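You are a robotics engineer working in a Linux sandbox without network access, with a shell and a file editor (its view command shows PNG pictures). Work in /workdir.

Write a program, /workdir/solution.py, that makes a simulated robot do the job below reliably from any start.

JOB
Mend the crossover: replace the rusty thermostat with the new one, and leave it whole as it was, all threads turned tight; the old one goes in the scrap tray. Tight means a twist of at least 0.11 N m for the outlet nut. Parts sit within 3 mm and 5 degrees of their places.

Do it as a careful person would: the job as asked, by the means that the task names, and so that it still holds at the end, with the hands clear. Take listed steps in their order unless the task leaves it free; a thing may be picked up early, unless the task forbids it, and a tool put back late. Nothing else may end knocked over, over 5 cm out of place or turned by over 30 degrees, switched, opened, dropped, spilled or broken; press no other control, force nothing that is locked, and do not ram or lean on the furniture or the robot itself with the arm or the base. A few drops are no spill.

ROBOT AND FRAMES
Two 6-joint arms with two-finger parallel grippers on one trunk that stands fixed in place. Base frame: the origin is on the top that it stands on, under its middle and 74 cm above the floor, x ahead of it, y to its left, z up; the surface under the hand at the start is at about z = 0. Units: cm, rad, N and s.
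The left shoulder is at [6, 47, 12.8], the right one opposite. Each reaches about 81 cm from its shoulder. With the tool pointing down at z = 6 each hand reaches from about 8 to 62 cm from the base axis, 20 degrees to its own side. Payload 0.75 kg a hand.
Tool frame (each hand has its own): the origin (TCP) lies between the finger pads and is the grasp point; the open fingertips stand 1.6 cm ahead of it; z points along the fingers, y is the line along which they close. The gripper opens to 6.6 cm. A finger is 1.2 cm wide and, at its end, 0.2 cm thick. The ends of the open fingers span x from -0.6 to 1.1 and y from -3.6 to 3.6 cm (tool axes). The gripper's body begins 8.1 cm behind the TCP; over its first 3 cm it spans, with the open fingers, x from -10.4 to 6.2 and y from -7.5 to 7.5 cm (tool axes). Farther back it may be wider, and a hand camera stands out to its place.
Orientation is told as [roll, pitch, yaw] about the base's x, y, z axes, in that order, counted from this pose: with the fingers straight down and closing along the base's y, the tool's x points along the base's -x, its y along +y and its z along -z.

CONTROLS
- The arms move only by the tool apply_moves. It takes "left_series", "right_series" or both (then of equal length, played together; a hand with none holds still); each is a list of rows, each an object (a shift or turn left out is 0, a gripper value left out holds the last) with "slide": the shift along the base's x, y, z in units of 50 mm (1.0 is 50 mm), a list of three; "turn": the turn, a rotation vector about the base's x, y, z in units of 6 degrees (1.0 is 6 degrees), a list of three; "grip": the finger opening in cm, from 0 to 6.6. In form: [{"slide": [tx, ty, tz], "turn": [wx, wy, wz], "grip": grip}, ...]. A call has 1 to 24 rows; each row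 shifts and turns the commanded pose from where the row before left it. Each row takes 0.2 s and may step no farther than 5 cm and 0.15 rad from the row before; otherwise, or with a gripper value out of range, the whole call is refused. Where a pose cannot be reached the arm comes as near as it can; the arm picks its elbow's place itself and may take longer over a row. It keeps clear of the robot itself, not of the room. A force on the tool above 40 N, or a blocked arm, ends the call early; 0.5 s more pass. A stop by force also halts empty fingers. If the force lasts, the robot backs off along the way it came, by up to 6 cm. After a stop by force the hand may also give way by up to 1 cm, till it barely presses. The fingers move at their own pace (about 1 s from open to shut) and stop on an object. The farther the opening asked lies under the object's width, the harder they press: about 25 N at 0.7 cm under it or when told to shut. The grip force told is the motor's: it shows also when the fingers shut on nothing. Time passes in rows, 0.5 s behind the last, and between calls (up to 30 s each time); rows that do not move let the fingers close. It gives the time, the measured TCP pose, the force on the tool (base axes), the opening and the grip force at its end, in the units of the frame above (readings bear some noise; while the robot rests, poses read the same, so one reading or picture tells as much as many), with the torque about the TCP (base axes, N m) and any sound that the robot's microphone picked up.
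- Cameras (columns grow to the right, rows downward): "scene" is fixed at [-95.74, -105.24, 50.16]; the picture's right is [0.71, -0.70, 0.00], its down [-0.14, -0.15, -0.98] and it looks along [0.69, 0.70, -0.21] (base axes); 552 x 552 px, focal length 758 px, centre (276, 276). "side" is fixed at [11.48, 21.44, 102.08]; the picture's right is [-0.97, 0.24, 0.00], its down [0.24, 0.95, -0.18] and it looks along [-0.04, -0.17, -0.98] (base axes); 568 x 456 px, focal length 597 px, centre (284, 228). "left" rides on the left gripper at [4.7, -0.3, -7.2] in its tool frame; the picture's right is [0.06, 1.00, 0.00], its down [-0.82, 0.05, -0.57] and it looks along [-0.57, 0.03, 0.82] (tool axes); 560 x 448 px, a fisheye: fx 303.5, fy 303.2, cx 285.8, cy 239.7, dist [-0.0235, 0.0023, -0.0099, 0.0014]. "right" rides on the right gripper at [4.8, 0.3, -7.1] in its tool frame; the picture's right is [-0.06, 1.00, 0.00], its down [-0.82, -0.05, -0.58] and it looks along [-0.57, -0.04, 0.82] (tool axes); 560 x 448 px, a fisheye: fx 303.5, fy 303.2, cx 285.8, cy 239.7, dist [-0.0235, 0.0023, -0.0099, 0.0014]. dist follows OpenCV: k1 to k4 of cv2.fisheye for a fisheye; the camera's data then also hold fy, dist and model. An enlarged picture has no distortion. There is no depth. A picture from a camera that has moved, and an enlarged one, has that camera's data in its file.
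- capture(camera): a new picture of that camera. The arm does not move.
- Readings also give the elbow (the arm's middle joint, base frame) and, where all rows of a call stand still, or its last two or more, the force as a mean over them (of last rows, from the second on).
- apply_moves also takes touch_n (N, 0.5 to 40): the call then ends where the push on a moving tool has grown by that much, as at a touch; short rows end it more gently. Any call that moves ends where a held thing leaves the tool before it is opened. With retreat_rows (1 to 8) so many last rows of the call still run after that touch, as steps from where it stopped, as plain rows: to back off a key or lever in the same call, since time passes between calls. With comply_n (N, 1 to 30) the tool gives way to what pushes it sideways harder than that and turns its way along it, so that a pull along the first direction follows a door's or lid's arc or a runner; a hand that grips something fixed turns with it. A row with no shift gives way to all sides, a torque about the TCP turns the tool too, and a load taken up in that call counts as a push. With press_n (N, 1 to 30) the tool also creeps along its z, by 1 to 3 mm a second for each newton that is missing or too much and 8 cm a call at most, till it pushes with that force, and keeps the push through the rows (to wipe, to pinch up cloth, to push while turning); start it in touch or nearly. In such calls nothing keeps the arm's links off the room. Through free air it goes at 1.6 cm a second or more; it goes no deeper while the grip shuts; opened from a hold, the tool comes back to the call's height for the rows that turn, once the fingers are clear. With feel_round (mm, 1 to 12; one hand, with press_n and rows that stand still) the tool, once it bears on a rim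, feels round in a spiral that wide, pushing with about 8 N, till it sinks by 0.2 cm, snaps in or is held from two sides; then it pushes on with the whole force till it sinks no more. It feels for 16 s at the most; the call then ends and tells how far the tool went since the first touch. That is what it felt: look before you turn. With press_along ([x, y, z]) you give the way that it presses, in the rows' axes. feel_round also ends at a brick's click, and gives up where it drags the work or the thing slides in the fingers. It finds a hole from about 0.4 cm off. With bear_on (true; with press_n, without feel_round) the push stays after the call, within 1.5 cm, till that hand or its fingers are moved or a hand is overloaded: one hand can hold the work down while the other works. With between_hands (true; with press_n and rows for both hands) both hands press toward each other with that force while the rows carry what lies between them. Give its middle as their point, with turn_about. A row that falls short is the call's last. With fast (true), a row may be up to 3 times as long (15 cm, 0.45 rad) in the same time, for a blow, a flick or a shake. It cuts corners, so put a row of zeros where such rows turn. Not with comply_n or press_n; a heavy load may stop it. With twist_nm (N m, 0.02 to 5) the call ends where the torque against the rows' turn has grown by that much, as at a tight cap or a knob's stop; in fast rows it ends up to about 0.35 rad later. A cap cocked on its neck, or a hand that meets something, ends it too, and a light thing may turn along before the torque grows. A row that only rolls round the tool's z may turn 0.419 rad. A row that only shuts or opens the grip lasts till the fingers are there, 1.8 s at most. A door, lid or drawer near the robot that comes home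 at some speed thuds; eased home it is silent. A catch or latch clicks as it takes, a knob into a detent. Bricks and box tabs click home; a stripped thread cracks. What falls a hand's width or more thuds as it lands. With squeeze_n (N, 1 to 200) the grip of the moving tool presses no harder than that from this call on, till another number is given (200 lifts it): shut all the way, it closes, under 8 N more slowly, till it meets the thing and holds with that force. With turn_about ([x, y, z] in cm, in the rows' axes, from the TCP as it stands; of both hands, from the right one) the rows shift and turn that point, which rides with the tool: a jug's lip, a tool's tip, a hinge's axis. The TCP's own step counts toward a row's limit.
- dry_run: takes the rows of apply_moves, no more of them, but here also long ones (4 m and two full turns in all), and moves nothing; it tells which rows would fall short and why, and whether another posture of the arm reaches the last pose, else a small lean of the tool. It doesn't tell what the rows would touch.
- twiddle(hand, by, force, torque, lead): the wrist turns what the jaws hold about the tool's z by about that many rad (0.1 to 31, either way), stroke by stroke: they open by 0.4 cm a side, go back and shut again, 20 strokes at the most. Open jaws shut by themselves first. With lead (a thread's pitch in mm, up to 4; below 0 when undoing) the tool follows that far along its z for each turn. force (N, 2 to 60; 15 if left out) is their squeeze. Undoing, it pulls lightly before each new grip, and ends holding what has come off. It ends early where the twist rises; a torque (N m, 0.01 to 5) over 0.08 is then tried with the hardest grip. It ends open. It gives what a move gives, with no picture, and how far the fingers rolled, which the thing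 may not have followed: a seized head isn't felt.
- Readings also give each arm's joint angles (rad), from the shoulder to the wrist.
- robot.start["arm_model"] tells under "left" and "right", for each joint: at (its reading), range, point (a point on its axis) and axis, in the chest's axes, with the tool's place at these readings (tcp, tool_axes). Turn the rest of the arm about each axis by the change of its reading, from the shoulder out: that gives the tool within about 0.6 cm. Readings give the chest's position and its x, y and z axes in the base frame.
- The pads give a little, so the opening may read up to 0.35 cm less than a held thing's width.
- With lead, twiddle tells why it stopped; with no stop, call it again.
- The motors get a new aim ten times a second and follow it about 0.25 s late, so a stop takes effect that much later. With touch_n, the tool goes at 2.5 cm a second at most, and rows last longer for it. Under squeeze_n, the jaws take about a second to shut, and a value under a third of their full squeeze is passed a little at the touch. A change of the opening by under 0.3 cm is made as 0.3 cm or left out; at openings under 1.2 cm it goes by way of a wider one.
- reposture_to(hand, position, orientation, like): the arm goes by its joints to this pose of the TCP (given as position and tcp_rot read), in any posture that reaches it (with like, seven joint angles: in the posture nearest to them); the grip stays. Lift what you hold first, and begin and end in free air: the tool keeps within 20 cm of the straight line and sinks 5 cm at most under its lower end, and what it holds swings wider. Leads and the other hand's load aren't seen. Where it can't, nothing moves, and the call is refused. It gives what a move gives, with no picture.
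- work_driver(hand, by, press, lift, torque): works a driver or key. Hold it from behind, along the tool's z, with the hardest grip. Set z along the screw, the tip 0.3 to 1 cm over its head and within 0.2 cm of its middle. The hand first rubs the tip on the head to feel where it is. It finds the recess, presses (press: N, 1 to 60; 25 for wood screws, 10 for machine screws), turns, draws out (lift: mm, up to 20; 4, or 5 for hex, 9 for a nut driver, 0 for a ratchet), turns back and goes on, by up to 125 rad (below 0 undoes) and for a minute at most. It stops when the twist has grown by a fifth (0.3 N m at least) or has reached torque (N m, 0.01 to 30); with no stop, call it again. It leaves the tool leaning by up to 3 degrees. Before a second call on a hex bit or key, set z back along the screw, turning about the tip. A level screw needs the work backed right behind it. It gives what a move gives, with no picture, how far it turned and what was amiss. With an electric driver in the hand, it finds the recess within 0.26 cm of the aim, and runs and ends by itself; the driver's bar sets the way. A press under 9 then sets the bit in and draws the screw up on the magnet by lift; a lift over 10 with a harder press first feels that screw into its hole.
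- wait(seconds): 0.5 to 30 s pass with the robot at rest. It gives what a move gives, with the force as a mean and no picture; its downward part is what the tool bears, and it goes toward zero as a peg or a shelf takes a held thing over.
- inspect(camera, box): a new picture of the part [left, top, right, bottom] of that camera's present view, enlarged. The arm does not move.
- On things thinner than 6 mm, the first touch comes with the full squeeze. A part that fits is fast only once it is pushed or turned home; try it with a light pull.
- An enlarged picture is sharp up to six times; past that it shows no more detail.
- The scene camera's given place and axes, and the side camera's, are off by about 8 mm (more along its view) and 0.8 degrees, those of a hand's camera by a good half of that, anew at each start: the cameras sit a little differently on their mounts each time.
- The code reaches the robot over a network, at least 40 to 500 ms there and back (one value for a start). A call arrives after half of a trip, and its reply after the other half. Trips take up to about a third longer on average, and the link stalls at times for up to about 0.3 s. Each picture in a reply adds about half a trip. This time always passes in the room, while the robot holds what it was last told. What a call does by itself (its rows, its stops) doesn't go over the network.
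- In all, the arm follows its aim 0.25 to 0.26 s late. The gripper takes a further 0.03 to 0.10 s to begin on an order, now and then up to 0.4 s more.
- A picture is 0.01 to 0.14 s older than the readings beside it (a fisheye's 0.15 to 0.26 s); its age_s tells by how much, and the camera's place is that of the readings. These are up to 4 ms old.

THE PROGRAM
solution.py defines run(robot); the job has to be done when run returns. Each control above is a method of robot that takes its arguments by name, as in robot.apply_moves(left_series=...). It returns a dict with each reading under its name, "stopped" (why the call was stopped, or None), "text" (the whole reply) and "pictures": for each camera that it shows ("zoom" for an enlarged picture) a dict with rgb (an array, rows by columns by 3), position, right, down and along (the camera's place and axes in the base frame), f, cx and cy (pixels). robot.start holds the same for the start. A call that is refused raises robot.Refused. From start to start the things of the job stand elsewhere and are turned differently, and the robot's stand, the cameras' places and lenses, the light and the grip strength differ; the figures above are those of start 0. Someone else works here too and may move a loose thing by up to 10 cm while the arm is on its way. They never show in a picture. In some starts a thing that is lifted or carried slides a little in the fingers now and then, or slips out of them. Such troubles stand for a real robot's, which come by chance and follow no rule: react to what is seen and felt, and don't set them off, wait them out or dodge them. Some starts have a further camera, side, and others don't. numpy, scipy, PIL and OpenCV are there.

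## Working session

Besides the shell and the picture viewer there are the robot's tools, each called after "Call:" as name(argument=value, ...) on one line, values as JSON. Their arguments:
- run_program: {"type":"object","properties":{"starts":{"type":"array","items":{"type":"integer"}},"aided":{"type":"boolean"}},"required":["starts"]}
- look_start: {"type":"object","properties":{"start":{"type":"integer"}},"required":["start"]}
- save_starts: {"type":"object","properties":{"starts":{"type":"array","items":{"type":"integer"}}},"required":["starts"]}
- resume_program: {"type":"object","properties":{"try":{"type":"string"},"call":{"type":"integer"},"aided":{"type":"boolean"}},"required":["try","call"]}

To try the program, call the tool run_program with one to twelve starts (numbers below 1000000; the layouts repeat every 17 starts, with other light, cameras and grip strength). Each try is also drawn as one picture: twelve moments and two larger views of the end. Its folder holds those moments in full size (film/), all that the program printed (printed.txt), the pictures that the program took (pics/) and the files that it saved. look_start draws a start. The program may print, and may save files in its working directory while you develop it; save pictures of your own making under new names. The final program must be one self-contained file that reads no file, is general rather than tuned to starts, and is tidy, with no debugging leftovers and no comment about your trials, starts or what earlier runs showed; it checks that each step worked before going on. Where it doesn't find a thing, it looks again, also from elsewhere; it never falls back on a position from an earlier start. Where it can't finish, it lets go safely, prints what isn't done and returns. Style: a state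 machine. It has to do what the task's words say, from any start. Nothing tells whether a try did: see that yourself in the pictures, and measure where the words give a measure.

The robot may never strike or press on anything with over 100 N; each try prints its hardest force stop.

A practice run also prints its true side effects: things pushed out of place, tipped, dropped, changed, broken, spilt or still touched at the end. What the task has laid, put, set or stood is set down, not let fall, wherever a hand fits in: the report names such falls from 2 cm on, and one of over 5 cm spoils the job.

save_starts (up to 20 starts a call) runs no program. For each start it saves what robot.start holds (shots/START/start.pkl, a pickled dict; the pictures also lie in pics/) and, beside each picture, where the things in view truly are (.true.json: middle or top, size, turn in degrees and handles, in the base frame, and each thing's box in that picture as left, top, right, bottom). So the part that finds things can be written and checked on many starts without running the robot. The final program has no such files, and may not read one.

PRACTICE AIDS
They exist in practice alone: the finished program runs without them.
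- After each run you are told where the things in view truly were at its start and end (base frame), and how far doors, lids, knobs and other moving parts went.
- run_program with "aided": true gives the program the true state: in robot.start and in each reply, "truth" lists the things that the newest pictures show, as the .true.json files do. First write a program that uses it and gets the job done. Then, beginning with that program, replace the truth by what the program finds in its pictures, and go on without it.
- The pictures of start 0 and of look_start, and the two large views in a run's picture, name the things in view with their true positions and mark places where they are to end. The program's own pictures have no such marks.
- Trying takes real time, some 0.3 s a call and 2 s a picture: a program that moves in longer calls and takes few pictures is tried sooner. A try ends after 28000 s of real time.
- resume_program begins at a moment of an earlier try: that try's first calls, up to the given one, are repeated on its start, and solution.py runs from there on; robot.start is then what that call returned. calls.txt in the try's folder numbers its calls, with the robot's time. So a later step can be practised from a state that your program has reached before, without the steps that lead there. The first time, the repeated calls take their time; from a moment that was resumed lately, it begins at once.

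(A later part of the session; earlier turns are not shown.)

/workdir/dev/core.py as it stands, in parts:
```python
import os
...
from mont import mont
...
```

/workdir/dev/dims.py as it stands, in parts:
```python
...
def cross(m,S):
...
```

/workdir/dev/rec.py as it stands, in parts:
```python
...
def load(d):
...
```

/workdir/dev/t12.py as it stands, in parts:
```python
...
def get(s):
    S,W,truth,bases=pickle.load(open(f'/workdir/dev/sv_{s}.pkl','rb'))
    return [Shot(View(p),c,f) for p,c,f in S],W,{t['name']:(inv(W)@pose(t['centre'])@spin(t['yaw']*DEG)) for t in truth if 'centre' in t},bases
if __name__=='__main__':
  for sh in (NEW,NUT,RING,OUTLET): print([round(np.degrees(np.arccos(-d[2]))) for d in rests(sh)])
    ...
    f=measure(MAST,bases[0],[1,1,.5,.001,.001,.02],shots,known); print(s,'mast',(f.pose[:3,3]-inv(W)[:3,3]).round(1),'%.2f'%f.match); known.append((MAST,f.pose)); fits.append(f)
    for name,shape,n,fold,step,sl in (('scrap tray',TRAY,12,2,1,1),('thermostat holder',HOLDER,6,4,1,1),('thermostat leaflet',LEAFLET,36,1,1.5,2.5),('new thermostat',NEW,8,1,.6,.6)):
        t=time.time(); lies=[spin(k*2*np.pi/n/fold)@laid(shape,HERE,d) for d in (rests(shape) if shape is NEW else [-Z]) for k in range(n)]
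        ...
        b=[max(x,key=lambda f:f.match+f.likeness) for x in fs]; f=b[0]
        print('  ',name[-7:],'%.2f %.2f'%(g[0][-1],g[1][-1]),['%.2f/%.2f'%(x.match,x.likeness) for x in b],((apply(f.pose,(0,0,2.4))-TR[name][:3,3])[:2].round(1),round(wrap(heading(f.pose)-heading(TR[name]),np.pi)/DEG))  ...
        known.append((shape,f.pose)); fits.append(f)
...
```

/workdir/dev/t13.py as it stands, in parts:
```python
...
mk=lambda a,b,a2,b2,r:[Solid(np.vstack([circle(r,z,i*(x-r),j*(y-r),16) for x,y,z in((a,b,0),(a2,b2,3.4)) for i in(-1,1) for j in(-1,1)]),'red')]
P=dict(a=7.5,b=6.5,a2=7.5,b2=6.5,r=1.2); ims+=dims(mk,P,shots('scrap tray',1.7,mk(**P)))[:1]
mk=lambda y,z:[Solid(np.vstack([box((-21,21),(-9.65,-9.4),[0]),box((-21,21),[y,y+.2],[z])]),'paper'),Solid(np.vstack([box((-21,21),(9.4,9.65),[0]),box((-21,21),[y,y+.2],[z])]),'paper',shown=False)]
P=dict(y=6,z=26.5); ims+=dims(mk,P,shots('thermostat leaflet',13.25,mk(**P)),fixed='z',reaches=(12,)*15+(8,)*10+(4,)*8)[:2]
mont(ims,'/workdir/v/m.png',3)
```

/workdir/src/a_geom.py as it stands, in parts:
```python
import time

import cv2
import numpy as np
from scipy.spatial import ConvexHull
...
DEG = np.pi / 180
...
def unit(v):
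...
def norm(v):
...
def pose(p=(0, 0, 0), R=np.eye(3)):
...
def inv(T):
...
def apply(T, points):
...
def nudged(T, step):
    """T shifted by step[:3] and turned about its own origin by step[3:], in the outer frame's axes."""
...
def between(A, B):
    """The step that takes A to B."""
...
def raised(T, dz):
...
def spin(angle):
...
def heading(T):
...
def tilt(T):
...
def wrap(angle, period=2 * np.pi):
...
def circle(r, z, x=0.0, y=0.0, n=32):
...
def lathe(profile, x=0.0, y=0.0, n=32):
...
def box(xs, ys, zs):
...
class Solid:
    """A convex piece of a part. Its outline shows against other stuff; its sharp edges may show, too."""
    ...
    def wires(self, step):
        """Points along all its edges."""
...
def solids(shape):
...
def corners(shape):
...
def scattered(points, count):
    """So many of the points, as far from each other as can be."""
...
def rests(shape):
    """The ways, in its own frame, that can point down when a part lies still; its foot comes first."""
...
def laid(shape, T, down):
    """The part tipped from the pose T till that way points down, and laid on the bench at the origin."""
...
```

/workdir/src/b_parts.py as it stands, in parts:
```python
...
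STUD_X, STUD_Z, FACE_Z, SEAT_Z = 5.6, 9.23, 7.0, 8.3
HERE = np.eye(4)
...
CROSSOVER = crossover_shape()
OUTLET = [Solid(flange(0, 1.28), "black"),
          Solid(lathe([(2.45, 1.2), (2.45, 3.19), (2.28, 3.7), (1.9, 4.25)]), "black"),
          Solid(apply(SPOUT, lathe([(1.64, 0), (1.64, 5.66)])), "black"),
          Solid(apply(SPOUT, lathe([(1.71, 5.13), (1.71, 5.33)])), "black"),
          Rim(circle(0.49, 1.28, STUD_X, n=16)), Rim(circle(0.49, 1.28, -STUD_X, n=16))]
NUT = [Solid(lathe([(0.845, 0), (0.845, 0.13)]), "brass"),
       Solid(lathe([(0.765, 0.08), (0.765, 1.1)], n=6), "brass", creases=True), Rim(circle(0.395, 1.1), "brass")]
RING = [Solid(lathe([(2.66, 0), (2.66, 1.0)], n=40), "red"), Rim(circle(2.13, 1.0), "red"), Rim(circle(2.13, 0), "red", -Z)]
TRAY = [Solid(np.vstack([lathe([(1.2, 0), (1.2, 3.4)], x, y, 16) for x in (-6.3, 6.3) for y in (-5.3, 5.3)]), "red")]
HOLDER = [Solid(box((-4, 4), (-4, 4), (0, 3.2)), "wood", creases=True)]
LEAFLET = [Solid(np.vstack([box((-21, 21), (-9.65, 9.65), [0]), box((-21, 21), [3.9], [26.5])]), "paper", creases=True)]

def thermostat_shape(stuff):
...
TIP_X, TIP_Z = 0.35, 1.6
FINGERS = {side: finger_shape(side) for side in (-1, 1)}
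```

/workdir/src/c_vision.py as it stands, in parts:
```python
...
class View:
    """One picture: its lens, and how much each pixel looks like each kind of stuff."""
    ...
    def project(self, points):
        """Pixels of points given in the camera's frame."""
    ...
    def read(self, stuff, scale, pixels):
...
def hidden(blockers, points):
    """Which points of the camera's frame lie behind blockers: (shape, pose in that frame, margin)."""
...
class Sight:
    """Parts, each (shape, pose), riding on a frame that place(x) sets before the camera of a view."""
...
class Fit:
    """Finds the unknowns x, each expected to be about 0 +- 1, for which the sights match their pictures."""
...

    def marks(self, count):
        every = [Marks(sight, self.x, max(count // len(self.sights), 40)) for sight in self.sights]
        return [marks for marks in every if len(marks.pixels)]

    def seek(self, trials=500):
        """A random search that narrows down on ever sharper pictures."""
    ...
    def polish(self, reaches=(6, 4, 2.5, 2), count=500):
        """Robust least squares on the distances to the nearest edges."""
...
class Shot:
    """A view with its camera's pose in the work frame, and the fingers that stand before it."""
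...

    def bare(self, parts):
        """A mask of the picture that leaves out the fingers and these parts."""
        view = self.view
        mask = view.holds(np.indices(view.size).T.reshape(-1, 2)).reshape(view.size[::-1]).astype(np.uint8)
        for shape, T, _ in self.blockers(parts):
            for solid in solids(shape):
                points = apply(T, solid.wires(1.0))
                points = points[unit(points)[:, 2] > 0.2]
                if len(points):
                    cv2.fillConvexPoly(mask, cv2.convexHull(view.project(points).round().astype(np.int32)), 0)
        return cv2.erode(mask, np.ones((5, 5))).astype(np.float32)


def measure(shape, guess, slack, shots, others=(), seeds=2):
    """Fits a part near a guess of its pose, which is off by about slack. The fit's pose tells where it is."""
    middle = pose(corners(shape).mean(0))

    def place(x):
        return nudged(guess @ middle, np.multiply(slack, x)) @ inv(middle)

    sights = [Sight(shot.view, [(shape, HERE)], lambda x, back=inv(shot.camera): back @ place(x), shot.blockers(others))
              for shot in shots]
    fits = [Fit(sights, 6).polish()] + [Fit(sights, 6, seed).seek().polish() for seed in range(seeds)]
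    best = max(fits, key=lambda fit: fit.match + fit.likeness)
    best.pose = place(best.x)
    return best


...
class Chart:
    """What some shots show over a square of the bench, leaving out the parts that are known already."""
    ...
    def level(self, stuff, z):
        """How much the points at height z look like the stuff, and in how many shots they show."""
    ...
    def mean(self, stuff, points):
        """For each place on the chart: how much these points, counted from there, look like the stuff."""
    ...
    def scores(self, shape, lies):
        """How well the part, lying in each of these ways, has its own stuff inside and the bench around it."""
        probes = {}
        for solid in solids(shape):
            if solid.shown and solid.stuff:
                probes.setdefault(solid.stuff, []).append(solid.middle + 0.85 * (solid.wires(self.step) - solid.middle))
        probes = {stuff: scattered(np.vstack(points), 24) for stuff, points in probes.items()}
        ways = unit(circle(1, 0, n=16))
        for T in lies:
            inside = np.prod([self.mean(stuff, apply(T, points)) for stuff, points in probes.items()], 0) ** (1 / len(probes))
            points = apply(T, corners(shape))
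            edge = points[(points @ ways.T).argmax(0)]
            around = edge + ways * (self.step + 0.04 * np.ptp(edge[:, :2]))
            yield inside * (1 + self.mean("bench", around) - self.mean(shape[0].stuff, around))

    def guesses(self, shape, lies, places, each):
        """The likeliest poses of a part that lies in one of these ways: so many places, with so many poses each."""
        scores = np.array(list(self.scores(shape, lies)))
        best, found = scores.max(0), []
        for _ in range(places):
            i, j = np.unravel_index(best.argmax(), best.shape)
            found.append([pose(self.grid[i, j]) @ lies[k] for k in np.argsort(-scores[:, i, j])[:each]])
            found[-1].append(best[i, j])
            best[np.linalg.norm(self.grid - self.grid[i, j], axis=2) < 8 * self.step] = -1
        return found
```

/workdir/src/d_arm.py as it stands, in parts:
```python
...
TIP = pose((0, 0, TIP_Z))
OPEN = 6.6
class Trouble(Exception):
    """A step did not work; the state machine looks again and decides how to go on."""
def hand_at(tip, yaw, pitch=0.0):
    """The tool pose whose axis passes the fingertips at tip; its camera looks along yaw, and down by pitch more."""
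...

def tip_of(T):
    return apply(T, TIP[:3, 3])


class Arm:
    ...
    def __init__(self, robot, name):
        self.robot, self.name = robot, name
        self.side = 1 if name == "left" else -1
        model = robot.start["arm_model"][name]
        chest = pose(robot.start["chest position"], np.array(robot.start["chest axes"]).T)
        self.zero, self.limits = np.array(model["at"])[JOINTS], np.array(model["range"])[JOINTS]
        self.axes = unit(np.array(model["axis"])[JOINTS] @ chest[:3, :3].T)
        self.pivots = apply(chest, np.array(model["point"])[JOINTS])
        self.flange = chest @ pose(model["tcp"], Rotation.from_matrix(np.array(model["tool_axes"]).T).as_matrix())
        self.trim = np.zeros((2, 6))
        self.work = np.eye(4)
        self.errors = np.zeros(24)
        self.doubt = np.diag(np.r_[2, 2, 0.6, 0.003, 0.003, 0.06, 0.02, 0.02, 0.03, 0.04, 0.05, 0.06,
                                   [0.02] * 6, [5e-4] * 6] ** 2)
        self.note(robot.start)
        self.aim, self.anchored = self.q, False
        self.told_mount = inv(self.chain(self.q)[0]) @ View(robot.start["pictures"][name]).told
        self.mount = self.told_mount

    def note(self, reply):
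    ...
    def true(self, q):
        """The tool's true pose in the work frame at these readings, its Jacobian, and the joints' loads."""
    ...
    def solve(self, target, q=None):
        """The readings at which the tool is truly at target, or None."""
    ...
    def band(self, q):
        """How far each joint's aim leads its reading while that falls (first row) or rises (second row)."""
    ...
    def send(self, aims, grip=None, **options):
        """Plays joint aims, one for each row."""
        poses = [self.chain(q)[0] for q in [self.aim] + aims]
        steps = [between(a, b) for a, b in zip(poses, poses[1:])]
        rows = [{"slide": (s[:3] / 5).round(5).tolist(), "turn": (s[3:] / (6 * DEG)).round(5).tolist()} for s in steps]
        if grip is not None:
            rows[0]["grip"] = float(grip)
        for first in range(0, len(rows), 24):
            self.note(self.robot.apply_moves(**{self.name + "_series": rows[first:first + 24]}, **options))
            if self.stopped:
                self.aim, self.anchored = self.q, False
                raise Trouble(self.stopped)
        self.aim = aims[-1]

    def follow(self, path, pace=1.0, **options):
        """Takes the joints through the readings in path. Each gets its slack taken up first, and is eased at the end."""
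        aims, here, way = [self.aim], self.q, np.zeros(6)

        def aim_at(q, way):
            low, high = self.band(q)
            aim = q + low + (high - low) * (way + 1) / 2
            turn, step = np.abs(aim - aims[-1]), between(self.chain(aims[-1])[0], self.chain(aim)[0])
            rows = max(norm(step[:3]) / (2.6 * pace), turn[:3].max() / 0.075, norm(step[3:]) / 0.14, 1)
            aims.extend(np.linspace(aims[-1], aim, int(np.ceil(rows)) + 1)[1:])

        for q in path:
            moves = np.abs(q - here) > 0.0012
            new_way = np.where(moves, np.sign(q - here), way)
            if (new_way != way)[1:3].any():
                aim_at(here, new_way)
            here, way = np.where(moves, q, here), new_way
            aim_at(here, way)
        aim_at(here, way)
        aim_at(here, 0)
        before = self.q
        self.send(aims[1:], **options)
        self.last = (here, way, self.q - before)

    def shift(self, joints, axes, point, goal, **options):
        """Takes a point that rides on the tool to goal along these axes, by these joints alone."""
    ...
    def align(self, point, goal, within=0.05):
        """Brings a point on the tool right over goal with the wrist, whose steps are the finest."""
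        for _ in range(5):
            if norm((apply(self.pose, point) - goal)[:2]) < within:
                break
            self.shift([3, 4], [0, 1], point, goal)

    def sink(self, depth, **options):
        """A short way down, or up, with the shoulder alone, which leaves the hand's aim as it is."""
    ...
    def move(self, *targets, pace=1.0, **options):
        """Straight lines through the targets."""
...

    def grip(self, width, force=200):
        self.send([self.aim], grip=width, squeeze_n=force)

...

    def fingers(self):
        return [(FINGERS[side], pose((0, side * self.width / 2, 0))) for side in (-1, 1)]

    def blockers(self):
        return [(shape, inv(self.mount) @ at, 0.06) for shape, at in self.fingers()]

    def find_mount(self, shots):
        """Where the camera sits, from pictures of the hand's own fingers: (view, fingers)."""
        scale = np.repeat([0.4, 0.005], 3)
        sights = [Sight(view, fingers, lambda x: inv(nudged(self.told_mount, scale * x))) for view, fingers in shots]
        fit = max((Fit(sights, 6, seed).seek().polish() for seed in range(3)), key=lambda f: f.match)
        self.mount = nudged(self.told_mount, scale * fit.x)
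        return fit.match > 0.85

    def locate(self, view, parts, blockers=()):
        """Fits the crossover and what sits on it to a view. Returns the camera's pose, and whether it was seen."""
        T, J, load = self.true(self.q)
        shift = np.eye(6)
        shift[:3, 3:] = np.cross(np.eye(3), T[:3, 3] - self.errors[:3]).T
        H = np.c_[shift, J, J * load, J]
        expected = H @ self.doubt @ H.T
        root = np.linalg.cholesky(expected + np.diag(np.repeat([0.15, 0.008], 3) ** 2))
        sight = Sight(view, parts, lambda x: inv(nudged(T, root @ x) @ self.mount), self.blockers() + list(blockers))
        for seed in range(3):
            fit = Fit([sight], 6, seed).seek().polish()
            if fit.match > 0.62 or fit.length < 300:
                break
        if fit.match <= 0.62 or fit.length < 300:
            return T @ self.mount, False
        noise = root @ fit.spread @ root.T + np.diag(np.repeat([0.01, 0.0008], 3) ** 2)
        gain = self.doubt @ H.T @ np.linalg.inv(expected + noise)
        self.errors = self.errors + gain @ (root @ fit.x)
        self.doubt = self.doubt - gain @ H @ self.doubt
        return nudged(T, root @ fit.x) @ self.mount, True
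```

View /workdir/v/m.png

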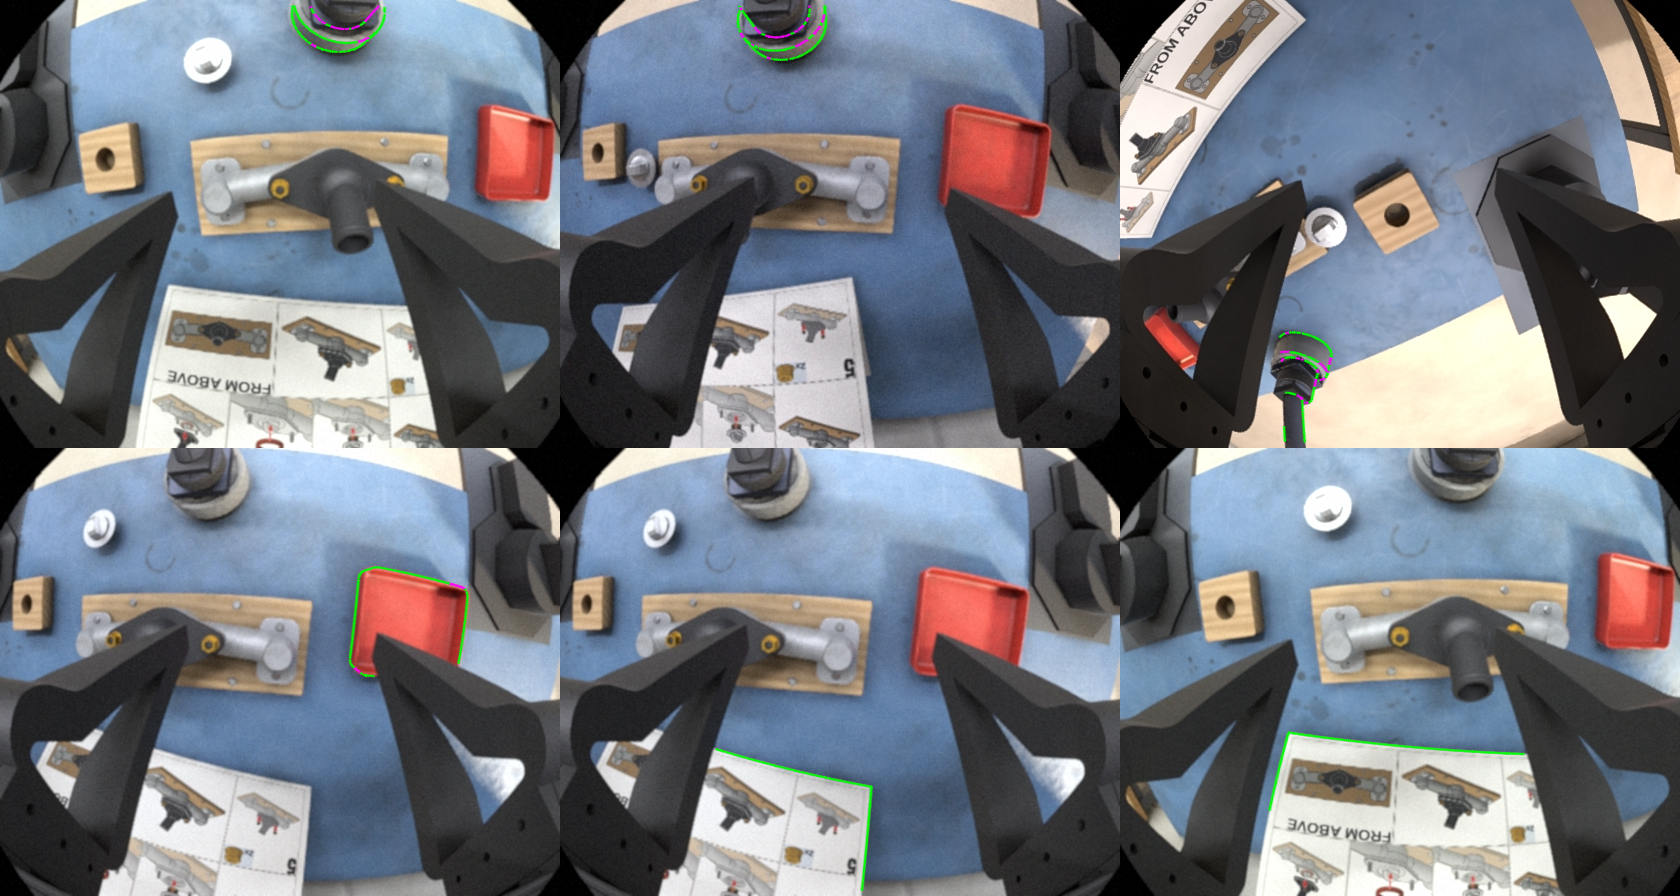

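```bash
cd /workdir && python3 - <<'E'
s=open('src/a_geom.py').read()
s=s.replace("import time\n","import time\nfrom collections import Counter\nfrom dataclasses import dataclass\n")
open('src/a_geom.py','w').write(s)

s=open('src/b_parts.py').read()
i=s.index("LEAFLET ="); j=s.index("\n",i)
s=s[:i]+'''LEAFLET = [Solid(np.vstack([box((-21, 21), (-9.65, -9.4), [0]), box((-21, 21), (6, 6.2), [26.5])]), "paper"),
           Solid(np.vstack([box((-20.8, 20.8), (-9.3, 9.65), [0]), box((-20.8, 20.8), [6.2], [26.3])]), "paper", shown=False)]
WHOLE = CROSSOVER + [Solid(solid.points + FACE_Z * Z, solid.stuff) for solid in solids(OUTLET)]'''+s[j:]
s+='''HAND_BODY = np.vstack([box(np.linspace(-2.5, 2.5, 4), np.linspace(-7.5, 7.5, 10), (-8.1, -11)),
                       box((3, 4.7, 6.3), (-1.6, 0, 1.6), (-6.4, -8.2, -10)),
                       box(np.linspace(-10.6, -4, 5), (-2.2, 0, 2.2), (-9.5, -12.2, -15)),
                       lathe([(4.5, z) for z in (-13, -17, -21)], n=12)])
MAST = [Solid(lathe([(5, 0), (5, 4.05)]), "metal", creases=True), Solid(lathe([(3.4, 4), (3.4, 10)]), "black", shown=False),
        Solid(np.vstack([circle(1.65, 10, -0.2), circle(1.65, 50, -12.3)]), "black")]
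TRUNK = [Solid(np.vstack([circle(2.2, 10, 0.4), circle(2.2, 50, -12)]), "black")] + [
    Solid(points + [6, y, 0], "black") for y in (-47, 47)
    for points in (box((-24, 12), (-12, 12), (0, 1)), lathe([(11, 0), (11, 3)]), lathe([(7.5, 0), (7.5, 19)]))]
'''
open('src/b_parts.py','w').write(s)

s=open('src/c_vision.py').read()
i=s.index("    def guesses(")
s=s[:i]+'''    def places(self, shape, lies, count):
        """The likeliest places of a part that lies in one of these ways, each with the poses that it may have there."""
        lies = [pose(-apply(T, corners(shape).mean(0)) * [1, 1, 0]) @ T for T in lies]
        scores = np.array(list(self.scores(shape, lies)))
        best = scores.max(0)
        for _ in range(count):
            i, j = np.unravel_index(best.argmax(), best.shape)
            if best[i, j] < 0.2:
                return
            yield [pose(self.grid[i, j]) @ T for T, score in zip(lies, scores[:, i, j]) if score > 0.65 * best[i, j]]
            best[np.linalg.norm(self.grid - self.grid[i, j], axis=2) < 6 * self.step] = 0
'''
open('src/c_vision.py','w').write(s)

s=open('src/d_arm.py').read()
s=s.replace('''            self.shift([3, 4], [0, 1], point, goal)
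''','''            self.shift([3 if abs(np.sin(self.q[4])) > 0.5 else 0, 4], [0, 1], point, goal)
''')
s=s.replace('''    def grip(self, width''','''    def settle(self, target):
        """A short, slow move that ends with the fingertips right at their place."""
        self.move(target, pace=0.4)
        for _ in range(2):
            above = (tip_of(self.pose) - tip_of(target))[2]
            if abs(above) > 0.11:
                self.sink(above)
        self.align(TIP[:3, 3], tip_of(target), 0.09)

    def column(self, q, height):
        """The readings on the way straight up from q, till the tips are at that height; out of reach, the arm swings up."""
        path = [q]
        rise = height - tip_of(self.true(q)[0])[2]
        count = int(np.ceil(rise / 2.3)) if rise > 0.3 else 0
        for _ in range(count):
            T, J, _ = self.true(path[-1])
            q = self.solve(raised(T, rise / count), path[-1])
            path.append(path[-1] + np.eye(6)[1] * rise / count / J[2, 1] if q is None else q)
        return path

    def grip(self, width''')
s=s.replace('''    def fingers(self):
        return [(FINGERS[side], pose((0, side * self.width / 2, 0))) for side in (-1, 1)]

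    def blockers(self):
        return [(shape, inv(self.mount) @ at, 0.06) for shape, at in self.fingers()]
''','''    def blockers(self):
        return [(shape, inv(self.mount) @ at, 0.06) for shape, at in fingers(self.width)]

    def shot(self, view):
        return Shot(view, self.pose @ self.mount, self.blockers())
''')
s=s.replace('''def tip_of(T):''','''def fingers(width):
    return [(FINGERS[side], pose((0, side * width / 2, 0))) for side in (-1, 1)]


def tip_of(T):''')
i=s.index("    def find_mount("); j=s.index("    def locate(")
s=s[:i]+'''    def find_mount(self, view):
        """Where the camera sits, from the way it sees the hand's own fingers."""
        scale = np.repeat([0.4, 0.005], 3)
        sight = Sight(view, fingers(self.width), lambda x: inv(nudged(self.told_mount, scale * x)))
        fit = max((Fit([sight], 6, seed).seek().polish() for seed in range(3)), key=lambda f: f.match)
        if fit.match > 0.75:
            self.finger_sights.append(sight)
            fit.sights = self.finger_sights
            self.mount = nudged(self.told_mount, scale * fit.polish().x)
        return bool(self.finger_sights)

    def find_work(self, view):
        """Looks for the crossover, with its outlet on, anywhere on the bench."""
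        shot = self.shot(view)
        for guesses in Chart([shot], [], (20, 0), 40, 1).places(WHOLE, [spin(k * 10 * DEG) for k in range(36)], 3):
            guesses += [T @ pose(2 * Y) @ spin(np.pi) for T in guesses]
            fit = max((measure(WHOLE, T, [1.5, 1.5, 1, 0.05, 0.05, 0.08], [shot], seeds=1) for T in guesses), key=Fit.worth)
            if fit.match > 0.68 and fit.length > 700:
                self.work = pose(fit.pose[:3, 3] * [1, 1, 0]) @ spin(heading(fit.pose))
                return True
        return False

'''+s[j:]
s=s.replace("        self.mount = self.told_mount\n","        self.mount, self.finger_sights = self.told_mount, []\n")
s=s.replace('''Returns the camera's pose, and whether it was seen."""''','''Returns whether it was seen."""''')
s=s.replace("return T @ self.mount, False","return False").replace("return nudged(T, root @ fit.x) @ self.mount, True","return True")
s=s.replace("def locate(self, view, parts, blockers=()):","def locate(self, view, parts, others):").replace("self.blockers() + list(blockers))","self.shot(view).blockers(others))")
s=s.replace('''        before = self.q
        self.send(aims[1:], **options)
        self.last = (here, way, self.q - before)
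''','''        self.send(aims[1:], **options)
''')
s=s.replace('''            if self.stopped:
                self.aim, self.anchored = self.q, False
                raise Trouble(self.stopped)
''','''            behind = np.abs(aims[:first + 24][-1] - self.q - self.band(self.q).mean(0)).max()
            if self.stopped or behind > 5 * DEG:
                self.aim, self.anchored = self.q, False
                raise Trouble(self.stopped or "the %s arm fell short" % self.name)
''')
open('src/d_arm.py','w').write(s)
s=open('src/c_vision.py').read()
s=s.replace('''    def marks(self, count):''','''    def worth(self):
        return self.match + 0.5 * self.likeness

    def marks(self, count):''').replace("key=lambda fit: fit.match + fit.likeness","key=Fit.worth")
open('src/c_vision.py','w').write(s)
E
cat > src/e_bench.py <<'E'


# ---------------------------------------------------------------- what is known of the bench

SEATED, THREADED, ASKEW, HELD, LOOSE, SCRAPPED, LOST = "seated", "threaded", "askew", "held", "loose", "scrapped", "lost"
PITCH, THREAD_TURNS = 0.125, 6.0


@dataclass(eq=False)
class Thing:
    name: str
    shape: list
    folds: int                  # it looks the same so many times in a turn
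    seat: np.ndarray = None     # its pose in the whole crossover
    grasps: list = ()           # poses of the hand in its own frame, each with a cost
    width: float = 0.0          # what the jaws read on it
    gap: float = 0.0            # how far they open around it
    waist: tuple = ()           # height and width at which it is taken when it lies over
    clear: float = 0.0          # how high over its seat it is free of the crossover
    mouth: float = 0.0          # how high over its seat the close fit begins
    snug: float = 0.0           # how far off the axis it can be in that fit
    place: str = LOST
    pose: np.ndarray = None
    arm: Arm = None             # the arm that holds it,
    held: np.ndarray = None     # and its pose in that hand
    turns: float = 0.0          # of a nut: how far it is from tight

    @property
    def mounted(self):
        return self.place in (SEATED, THREADED, ASKEW)

    @property
    def radius(self):
        return np.linalg.norm(corners(self.shape)[:, :2], axis=1).max()

    def alike(self, T):
        return [T @ spin(2 * np.pi * k / self.folds) for k in range(self.folds)]

    def holds(self):
        """The ways to take it as it lies: the hand's pose in its frame, a cost, the width and the opening."""
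        if tilt(self.pose) < 25 * DEG:
            return [(T @ grasp, cost, self.width, self.gap) for grasp, cost in self.grasps for T in self.alike(HERE)]
        height, width = self.waist
        frame = pose(apply(self.pose, height * Z)) @ spin(np.arctan2(self.pose[1, 2], self.pose[0, 2]))
        depth = min(0.7, frame[2, 3] - 0.45)
        return [(inv(self.pose) @ frame @ hand_at((0, 0, 0), yaw, way * lean * DEG) @ pose((-TIP_X, 0, depth)),
                 abs(lean - min(tilt(self.pose) / DEG / 2, 45)) / 8, width, min(width + 1.6, OPEN))
                for yaw, way in ((0, 1), (np.pi, -1)) for lean in (-10, 0, 10, 20, 30, 45)]

    def holds_well(self):
        """Whether it lies in the hand about as one of its grasps has it."""
        misses = [between(T @ grasp @ TIP, inv(self.held) @ TIP) for grasp, _ in self.grasps for T in self.alike(HERE)]
        return any(norm(miss[:2]) < 0.15 + 0.13 * self.radius and abs(miss[2]) < 0.3 + 0.1 * self.radius
                   and norm(miss[3:5]) < 8 * DEG for miss in misses)

    def off_seat(self):
        """How far its middle is beside and above its place in the crossover, and by what angles it is tilted and turned."""
        miss = (self.pose - self.seat) @ [0, 0, self.waist[0], 1]
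        turned = wrap(heading(self.pose) - heading(self.seat), 2 * np.pi / self.folds)
        return norm(miss[:2]), miss[2], tilt(self.pose), abs(turned)


def leaning(tip, yaw, cost=0.0):
    """Grasps with the middle of the pads at tip: upright, or leaning to gain reach or room."""
    return [(hand_at(tip, yaw, lean * DEG) @ pose(-TIP_X * X), cost + abs(lean) / 12) for lean in (0, 10, -10, 20, -20)]


def make_nut(side):
    seat = pose((side * STUD_X, 0, SEAT_Z)) @ spin(30 * DEG)
    return Thing("outlet nut", NUT, 6, seat, [(hand_at((0, 0, 0.36), 0), 0)], width=1.2, gap=2.4, waist=(0.65, 1.45),
                 clear=0.95, mouth=0.95, snug=0.15, place=SEATED, pose=seat)


def make_outlet():
    seat = pose(FACE_Z * Z)
    return Thing("water outlet", OUTLET, 1, seat, leaning((0, 0, 1.9), 90 * DEG), width=4.88, gap=OPEN, waist=(2.6, 4.88),
                 clear=2.25, mouth=2.25, snug=0.2, place=SEATED, pose=seat)


def make_ring():
    seat = pose(6.85 * Z)
    return Thing("seal ring", RING, 2, seat, leaning((0, 2.4, 0.5), 0) + leaning((0, 2.4, 0.5), np.pi), width=0.48, gap=1.25,
                 waist=(0.5, 5.2), clear=2.2, mouth=0.15, snug=0.1, place=SEATED, pose=seat)


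def make_thermostat(name, stuff, place):
    seat = pose(4.2 * Z)
    return Thing(name, thermostat_shape(stuff), 2, seat, leaning((0, 0, 3.45), 0), width=1.2, gap=2.6, waist=(2.57, 5.3),
                 clear=2.8, mouth=0.3, snug=0.12, place=place, pose=seat if place == SEATED else None)


class Bench:
    """The things, where they are, and how much room there is between them."""

    def __init__(self):
        self.nuts, self.outlet, self.ring = [make_nut(1), make_nut(-1)], make_outlet(), make_ring()
        self.old, self.new = make_thermostat("rusty thermostat", "rust", SEATED), make_thermostat("new thermostat", "metal", LOST)
        self.tray, self.holder = Thing("scrap tray", TRAY, 2), Thing("holder", HOLDER, 4)
        self.leaflet, self.mast = Thing("leaflet", LEAFLET, 1), Thing("mast", MAST, 1)
        self.things = self.nuts + [self.outlet, self.ring, self.old, self.new, self.tray, self.holder, self.leaflet, self.mast]
        self.grid = self.free = None

    def parts(self, *but):
        return [(thing.shape, thing.arm.pose @ thing.held if thing.place == HELD else thing.pose)
                for thing in self.things if thing.place != LOST and thing not in but]

    def others(self, *but):
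        return [(CROSSOVER, HERE)] + self.parts(*but)

    def obstacles(self, *but):
        return self.others(*but) + ([] if self.mast.place == LOST else [(TRUNK, self.mast.pose)])

    def in_hand(self, arm):
        return next((thing for thing in self.things if thing.place == HELD and thing.arm is arm), None)

    def room(self, points, *but, most=4.0):
        """How far each point is from the nearest obstacle, up to most."""
        room = np.full(len(points), most)
        for shape, T in self.obstacles(*but):
            local = apply(inv(T), points)
            for solid in solids(shape):
                near = np.linalg.norm(local - solid.middle, axis=1) < solid.radius + most
                if near.any():
                    room[near] = np.minimum(room[near], (local[near] @ solid.planes[:, :3].T + solid.planes[:, 3]).max(1))
        return room

    def chart_free(self, shots):
        chart = Chart(shots, self.obstacles(), (0, 0), 45, 1)
        self.grid, self.free = chart.grid, chart.level("bench", 0)[0] > 0.55

    def spots(self, thing):
        """The places where the bench was seen bare, each with the room that the thing would have around it."""
        points = self.grid.reshape(-1, 3)
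        room = cv2.distanceTransform(self.free.astype(np.uint8), cv2.DIST_L2, 5).ravel()
        for height in (0.5, 2.6):
            room = np.minimum(room, self.room(points + height * Z, thing, most=15.0))
        return points, room - thing.radius

    def is_bare(self, spot, thing, shot):
        """Whether the shot shows nothing in the way of setting the thing down there. If it does, the spot is given up."""
        chart = Chart([shot], self.obstacles(), spot, thing.radius + 1, 0.3)
        bench, seen = chart.level("bench", 0)
        covered = (bench < 0.3) & (seen > 0.99) & (np.linalg.norm(chart.grid - spot * [1, 1, 0], axis=2) < thing.radius + 1)
        if covered.sum() * chart.step ** 2 > 0.8:
            self.free &= np.linalg.norm(self.grid - chart.grid[covered].mean(0), axis=2) > 4
            return False
        return True

    def see(self, thing, shots, slack):
        """Measures a thing that should be within about slack of where it was. Returns whether it is there."""
        tipping = 0.015 if thing.place in (LOOSE, SCRAPPED) and tilt(thing.pose) < 0.3 else 0.04
        turning = 1e-4 if thing is self.ring else min(slack / thing.radius, 0.25)
        fit = measure(thing.shape, thing.pose, [slack, slack, min(slack, 0.25), tipping, tipping, turning], shots, self.others(thing))
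        if fit.found():
            thing.pose = fit.pose
        return fit.found()

    def find(self, thing, shots, middle=(0, 0), half=48):
        """Searches the shots for a thing, however it lies. Returns whether it was found; if not, its pose is a guess."""
        step = float(np.clip(thing.radius / 6, 0.3, 1.5))
        under = {"wood", "red"} - {thing.shape[0].stuff}
        known = [([solid for solid in solids(shape) if solid.stuff not in under], T) for shape, T in self.obstacles(thing)]
        count = (12 if thing.grasps else 36) // thing.folds
        lies = [spin(2 * np.pi * k / count / thing.folds) @ laid(thing.shape, HERE, down)
                for down in (rests(thing.shape) if thing.grasps else [-Z])
                for k in range(count if abs(down[2]) > 0.99 else count * thing.folds)]
        slack = [step, step, 0.5, 0.02, 0.02, 0.15 if thing.grasps else 0.06]
        for rank, guesses in enumerate(Chart(shots, known, middle, half, step).places(thing.shape, lies, 3)):
            near = sorted(shots, key=lambda shot: shot.distance(apply(guesses[0], corners(thing.shape))))[:3]
            best = None
            for k, guess in enumerate(guesses):
                fit = measure(thing.shape, guess, slack, near, self.others(thing), seeds=1)
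                best = fit if best is None or fit.worth() > best.worth() else best
                if best.match > 0.7 and abs(tilt(guesses[(k + 1) % len(guesses)]) - tilt(guess)) > 0.2:
                    break
            if best.found() or rank == 0:
                thing.pose = best.pose
            if best.found():
                thing.place = LOOSE
                return True
        return False
E
python3 - <<'E'
s=open('/workdir/src/c_vision.py').read()
s=s.replace('''    def marks(self, count):''','''    def found(self):
        return self.match > 0.5 and self.worth() > 0.88 and self.length > 50

    def marks(self, count):''')
s=s.replace('''    def bare(self, parts):''','''    def distance(self, points):
        """How far off the points are, counted the farther the fewer of them it shows."""
        seen = apply(inv(self.camera), points)
        shown = self.view.holds(self.view.project(seen)) & ~hidden(self.fingers, seen)
        return norm(seen.mean(0)) / (shown.mean() + 0.01)

    def bare(self, parts):''')
open('/workdir/src/c_vision.py','w').write(s)
E
cat > dev/t14.py <<'E'
from core import *
def get(s):
    S,W,truth,bases=pickle.load(open(f'/workdir/dev/sv_{s}.pkl','rb'))
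    return [Shot(View(p),c,f) for p,c,f in S],W,{t['name']:(inv(W)@pose(t['centre'])@spin(t['yaw']*DEG)) for t in truth if 'centre' in t},bases
_f=Fit.found
def found(f): found.last=f; return _f(f)
Fit.found=found
if __name__=='__main__':
  for s in map(int,sys.argv[1:]):
    shots,W,TR,bases=get(s); b=Bench(); f=measure(MAST,bases[0],[1,1,.5,.001,.001,.02],shots,b.others()); b.mast.pose=f.pose; b.mast.place=LOOSE; o=[s,'mast',(f.pose[:3,3]-inv(W)[:3,3]).round(1),'%.2f'%f.match]
    for th,name in ((b.leaflet,'thermostat leaflet'),(b.tray,'scrap tray'),(b.holder,'thermostat holder'),(b.new,'new thermostat')):
        t=time.time(); ok=b.find(th,shots); f=found.last
        o+=['|',int(ok),'%.2f/%.2f'%(f.match,f.likeness),'%.1f'%norm((apply(th.pose,(0,0,2.4))-TR[name][:3,3])[:2]) if name in TR else '',round(wrap(heading(f.pose)-heading(TR[name]),2*np.pi/th.folds)/DEG) if name in TR else '','%.0fs'%(time.time()-t)]
    print(*o,'tilt %d'%(tilt(th.pose)/DEG)); b.chart_free(shots); pickle.dump((b,W),open(f'/workdir/dev/bench_{s}.pkl','wb'))
E
cd dev; python3 t14.py 0 1 2 5 6 7 > /tmp/a.txt & python3 t14.py 9 12 13 14 16 33; wait; cat /tmp/a.txt
```

```text
9 mast [0.  0.  0.2] 0.90 | 1 0.53/0.82   1s | 1 0.85/1.50 0.2 0 3s | 1 0.93/1.29 0.3 0 2s | 1 0.77/0.87 0.4 8 2s tilt 0
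12 mast [ 0.  -0.   0.1] 0.74 | 1 0.55/0.78 8.9 148 2s | 1 0.81/1.54 0.1 0 3s | 1 0.71/1.25 0.4 0 1s | 1 0.78/0.75 0.2 3 2s tilt 0
13 mast [-0.1 -0.7  0.2] 0.55 | 1 0.57/1.01 9.2 -147 1s | 1 0.75/1.42 0.6 0 3s | 1 0.79/1.25 0.3 -1 1s | 1 0.71/1.07 0.1 40 15s tilt 179
14 mast [0.1 0.  0.3] 0.85 | 0 0.35/0.53   2s | 1 0.74/1.50 0.2 0 3s | 1 0.75/1.32 0.3 0 1s | 1 0.73/0.77 0.2 0 2s tilt 1
16 mast [ 0.1  0.1 -0.1] 0.75 | 1 0.71/0.89   0s | 1 0.92/1.40 0.6 0 3s | 1 0.85/1.34 0.4 -1 1s | 0 0.48/0.63 0.7 47 23s tilt 59
33 mast [ 0.1  0.1 -0.1] 0.74 | 1 0.88/1.15   1s | 1 0.86/1.46 0.4 -1 3s | 1 0.82/1.33 0.3 0 1s | 0 0.43/0.70 0.2 34 16s tilt 59
0 mast [-0.  -0.1 -0.1] 0.54 | 1 0.53/0.74 9.3 -153 2s | 1 0.78/1.54 0.6 0 3s | 1 0.84/1.30 0.4 0 1s | 1 0.70/0.78 0.2 2 2s tilt 1
1 mast [ 0.  -0.   0.1] 0.70 | 1 1.00/1.52 0.1 0 2s | 1 0.75/1.50 0.2 0 3s | 1 0.85/1.20 0.4 0 1s | 1 0.76/0.79 0.4 0 2s tilt 0
2 mast [-0.3 -0.4 -0.2] 0.54 | 0 0.39/0.44 12.7 151 2s | 1 0.86/1.48 0.4 0 3s | 1 0.88/1.27 0.3 0 1s | 1 0.81/0.86 0.1 0 2s tilt 0
5 mast [-0.1 -0.3 -0.3] 0.60 | 0 0.50/0.75 1.8 155 3s | 1 0.75/1.43 0.4 0 3s | 1 0.82/1.23 0.3 0 1s | 1 0.76/0.80 0.2 0 2s tilt 0
6 mast [-0.   0.   0.3] 0.75 | 1 0.84/1.04   0s | 1 0.73/1.46 0.1 0 3s | 1 0.87/1.36 0.3 0 1s | 1 0.83/0.82 0.2 3 2s tilt 0
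7 mast [-0.1  0.   0.2] 0.71 | 1 0.65/0.97 3.2 -149 1s | 1 0.76/1.54 0.1 0 3s | 1 0.86/1.20 0.4 0 1s | 1 0.72/0.71 0.1 -8 5s tilt 58
```

```bash
cd /workdir && python3 - <<'E'
s=open('src/c_vision.py').read()
s=s.replace('''        ways = unit(circle(1, 0, n=16))
''','''        ways, wires = unit(circle(1, 0, n=20)), np.vstack([solid.wires(self.step) for solid in solids(shape)])
''')
s=s.replace('''            points = apply(T, corners(shape))
            edge = points[(points @ ways.T).argmax(0)]
            around = edge + ways * (self.step + 0.04 * np.ptp(edge[:, :2]))
''','''            points = apply(T, wires)
            edge = points[(points @ ways.T - 3 * np.abs(points @ np.cross(Z, ways).T) - 0.1 * points[:, 2:]).argmax(0)]
            around = edge + ways * (self.step + 0.04 * np.ptp(edge[:, :2]))
''')
s=s.replace('''    def found(self):''','''    def evidence(self):
        return self.length * (self.match - 0.35)

    def found(self):''')
open('src/c_vision.py','w').write(s)
s=open('src/e_bench.py').read()
i=s.index("    def find(self")
s=s[:i]+'''    def find(self, thing, shots, middle, half, downs):
        """Searches a square of the bench for a thing that lies with one of these ways down.

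        Returns whether it was found; if not, its pose is the best guess.
        """
        step = float(np.clip(thing.radius / 6, 0.3, 1.5))
        under = {"wood", "red"} - {thing.shape[0].stuff}
        known = [([solid for solid in solids(shape) if solid.stuff not in under], T) for shape, T in self.obstacles(thing)]
        count = 12 if thing.radius < 10 else 36
        lies = [spin(2 * np.pi * k / count) @ laid(thing.shape, HERE, down)
                for down in downs for k in range(count // thing.folds if abs(down[2]) > 0.99 else count)]
        slack, fits = [step, step, 0.5, 0.02, 0.02, 2 / count], []
        for guesses in Chart(shots, known, middle, half, step).places(thing.shape, lies, 3):
            near = sorted(shots, key=lambda shot: shot.distance(apply(guesses[0], corners(thing.shape))))[:3]
            tried = [measure(thing.shape, guess, slack, near, self.others(thing), seeds=1) for guess in guesses]
            fits.append(max(tried, key=lambda fit: fit.evidence() * (1 - 0.06 * tilt(fit.pose))))
            if fits[-1].found() and fits[-1].match > 0.7:
                break
        found = [fit for fit in fits if fit.found()]
        if fits:
            thing.pose = max(found or fits[:1], key=Fit.evidence).pose
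        thing.place = LOOSE if found else LOST
        return bool(found)
'''
open('src/e_bench.py','w').write(s)
E
cd dev; sed -i 's/b.find(th,shots)/b.find(th,shots,(0,0),48,[-Z])/' t14.py; python3 t14.py 0 1 2 5 6 7 > /tmp/a.txt & python3 t14.py 9 12 13 14 16 33; wait; cat /tmp/a.txt
```

```text
9 mast [0.  0.  0.2] 0.90 | 0 0.02/0.13   3s | 1 0.84/1.50 0.2 0 1s | 1 0.93/1.29 0.3 0 1s | 1 0.77/0.87 0.4 8 1s tilt 0
12 mast [ 0.  -0.   0.1] 0.74 | 1 0.28/0.43 5.0 -20 2s | 1 0.81/1.54 0.1 0 1s | 1 0.30/0.50 0.4 1 1s | 1 0.78/0.75 0.2 3 1s tilt 0
13 mast [-0.1 -0.7  0.2] 0.55 | 0 0.38/0.23 6.4 -168 2s | 1 0.74/1.42 0.6 0 1s | 1 0.79/1.25 0.3 -1 1s | 1 0.19/0.52 0.1 69 3s tilt 0
14 mast [0.1 0.  0.3] 0.85 | 0 0.43/0.54   2s | 1 0.73/1.50 0.2 0 1s | 1 0.75/1.32 0.3 0 1s | 1 0.73/0.76 0.2 0 1s tilt 1
16 mast [ 0.1  0.1 -0.1] 0.75 | 1 0.74/1.02   1s | 1 0.86/1.44 0.5 0 1s | 1 0.83/1.30 0.4 0 1s | 0 0.27/0.41 0.9 -22 3s tilt 0
33 mast [ 0.1  0.1 -0.1] 0.74 | 0 0.28/0.40   3s | 1 0.79/1.45 0.3 0 1s | 1 0.82/1.33 0.3 -1 1s | 0 0.34/0.48 0.2 85 3s tilt 0
0 mast [-0.  -0.1 -0.1] 0.54 | 0 0.17/0.15 5.8 -1 2s | 1 0.77/1.53 0.6 0 1s | 1 0.84/1.30 0.4 0 1s | 1 0.71/0.78 0.2 2 1s tilt 1
1 mast [ 0.  -0.   0.1] 0.70 | 1 0.99/1.44 0.2 0 2s | 1 0.75/1.50 0.2 0 1s | 1 0.85/1.20 0.4 0 1s | 1 0.76/0.79 0.4 0 1s tilt 0
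2 mast [-0.3 -0.4 -0.2] 0.54 | 1 0.14/0.19 11.7 1 2s | 1 0.85/1.48 0.4 0 1s | 1 0.88/1.26 0.3 0 1s | 1 0.82/0.86 0.2 -6 1s tilt 0
5 mast [-0.1 -0.3 -0.3] 0.60 | 0 0.00/0.08 42.9 30 2s | 1 0.78/1.42 0.3 0 1s | 1 0.82/1.23 0.3 0 1s | 1 0.77/0.80 0.1 1 1s tilt 0
6 mast [-0.   0.   0.3] 0.75 | 0 0.25/0.39   2s | 1 0.73/1.45 0.1 0 1s | 1 0.87/1.37 0.3 0 1s | 1 0.83/0.82 0.2 2 1s tilt 0
7 mast [-0.1  0.   0.2] 0.71 | 1 0.56/0.83 19.7 158 3s | 1 0.76/1.54 0.1 0 1s | 1 0.86/1.20 0.4 0 1s | 0 0.20/0.46 0.2 5 3s tilt 0
```

```bash
cd /workdir && python3 - <<'E'
s=open('src/b_parts.py').read()
i=s.index("LEAFLET ="); j=s.index("WHOLE =")
s=s[:i]+'''LEAFLET = [Solid(np.vstack([box((-21, 21), (-9.65, -9.4), [0]), box((-21, 21), (-3.75, -3.5), [10])]), "paper"),
           Solid(np.vstack([box((-21.1, 21.1), (-4.3, 8.4), [9.3]), box((-21.1, 21.1), [6], [26.5])]), "paper", shown=False),
           Solid(np.vstack([box((-20.8, 20.8), (-9.3, 9.65), [0]), box((-20.8, 20.8), (-3.5, 8.4), [10])]), "paper", shown=False)]
'''+s[j:]
open('src/b_parts.py','w').write(s)
s=open('src/c_vision.py').read()
s=s.replace("np.vstack([solid.wires(self.step) for solid in solids(shape)])","np.vstack([solid.wires(self.step) for solid in solids(shape) if solid.shown])")
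s=s.replace("lies = [pose(-apply(T, corners(shape).mean(0)) * [1, 1, 0]) @ T for T in lies]","lies = [pose(-apply(T, shape[0].middle) * [1, 1, 0]) @ T for T in lies]")
s=s.replace('''            edge = points[(points @ ways.T - 3 * np.abs(points @ np.cross(Z, ways).T) - 0.1 * points[:, 2:]).argmax(0)]
            around = edge + ways * (self.step + 0.04 * np.ptp(edge[:, :2]))
''','''            sides = ConvexHull(points[:, :2]).equations
            outside = points[:, :2] @ sides[:, :2].T + sides[:, 2]
            points[:, :2] += sides[outside.argmax(1), :2] * (self.step + 0.03 * np.ptp(points[:, :2]))
            around = scattered(points[outside.max(1) > -0.1], 20)
''').replace("ways, wires = unit(circle(1, 0, n=20)), np","wires = np")
open('src/c_vision.py','w').write(s)
E
cd dev; sed -i 's/f=found.last/f=measure(th.shape,th.pose,[.1]*3+[.01]*3,shots,b.others(th),0)/' t14.py; python3 t14.py 0 1 2 5 6 7 > /tmp/a.txt & python3 t14.py 9 12 13 14 16 33; wait; cat /tmp/a.txt
```

```text
9 mast [0.  0.  0.2] 0.90 | 1 0.99/1.51   1s | 1 0.75/1.44 0.2 0 1s | 1 0.95/1.25 0.3 0 1s | 1 0.82/0.87 0.4 8 1s tilt 0
12 mast [ 0.  -0.   0.1] 0.74 | 1 0.92/1.48 0.1 1 1s | 1 0.69/1.42 0.1 0 1s | 1 0.79/1.27 0.4 0 1s | 1 0.81/0.81 0.2 3 1s tilt 0
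13 mast [-0.1 -0.7  0.2] 0.55 | 1 0.87/1.50 0.2 1 1s | 1 0.81/1.45 0.6 0 1s | 1 0.84/1.21 0.3 -1 0s | 1 0.71/0.86 0.1 -1 3s tilt 0
14 mast [0.1 0.  0.3] 0.85 | 1 0.98/1.37   1s | 1 0.77/1.50 0.2 0 1s | 1 0.80/1.22 0.3 0 1s | 1 0.73/0.82 0.2 0 1s tilt 1
16 mast [ 0.1  0.1 -0.1] 0.75 | 1 0.97/1.54   1s | 1 0.74/1.42 0.5 0 1s | 1 0.83/1.23 0.4 0 1s | 0 0.39/0.53 0.9 14 3s tilt 0
33 mast [ 0.1  0.1 -0.1] 0.74 | 1 0.88/1.51   1s | 1 0.74/1.43 0.3 0 1s | 1 0.81/1.23 0.3 -1 1s | 0 0.40/0.61 0.2 -88 3s tilt 0
0 mast [-0.  -0.1 -0.1] 0.54 | 1 0.92/1.49 0.0 1 1s | 1 0.76/1.52 0.6 0 1s | 1 0.89/1.23 0.4 0 1s | 1 0.73/0.75 0.2 2 1s tilt 1
1 mast [ 0.  -0.   0.1] 0.70 | 1 0.91/1.49 0.2 0 1s | 1 0.66/1.40 0.2 0 1s | 1 0.85/1.17 0.4 0 1s | 1 0.76/0.78 0.4 -1 1s tilt 0
2 mast [-0.3 -0.4 -0.2] 0.54 | 1 0.91/1.58 0.1 0 1s | 1 0.82/1.50 0.4 1 1s | 1 0.86/1.20 0.3 -1 0s | 1 0.81/0.86 0.2 -6 1s tilt 0
5 mast [-0.1 -0.3 -0.3] 0.60 | 1 0.90/1.54 0.2 0 1s | 1 0.70/1.45 0.3 0 1s | 1 0.78/1.17 0.3 0 1s | 1 0.75/0.85 0.1 1 1s tilt 0
6 mast [-0.   0.   0.3] 0.75 | 1 0.95/1.63   1s | 1 0.68/1.44 0.1 0 1s | 1 0.87/1.21 0.3 0 1s | 1 0.81/0.86 0.2 3 2s tilt 0
7 mast [-0.1  0.   0.2] 0.71 | 1 0.94/1.49 0.2 -1 1s | 1 0.67/1.45 0.1 0 1s | 1 0.88/1.17 0.4 0 1s | 0 0.46/0.60 0.2 49 3s tilt 0
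```

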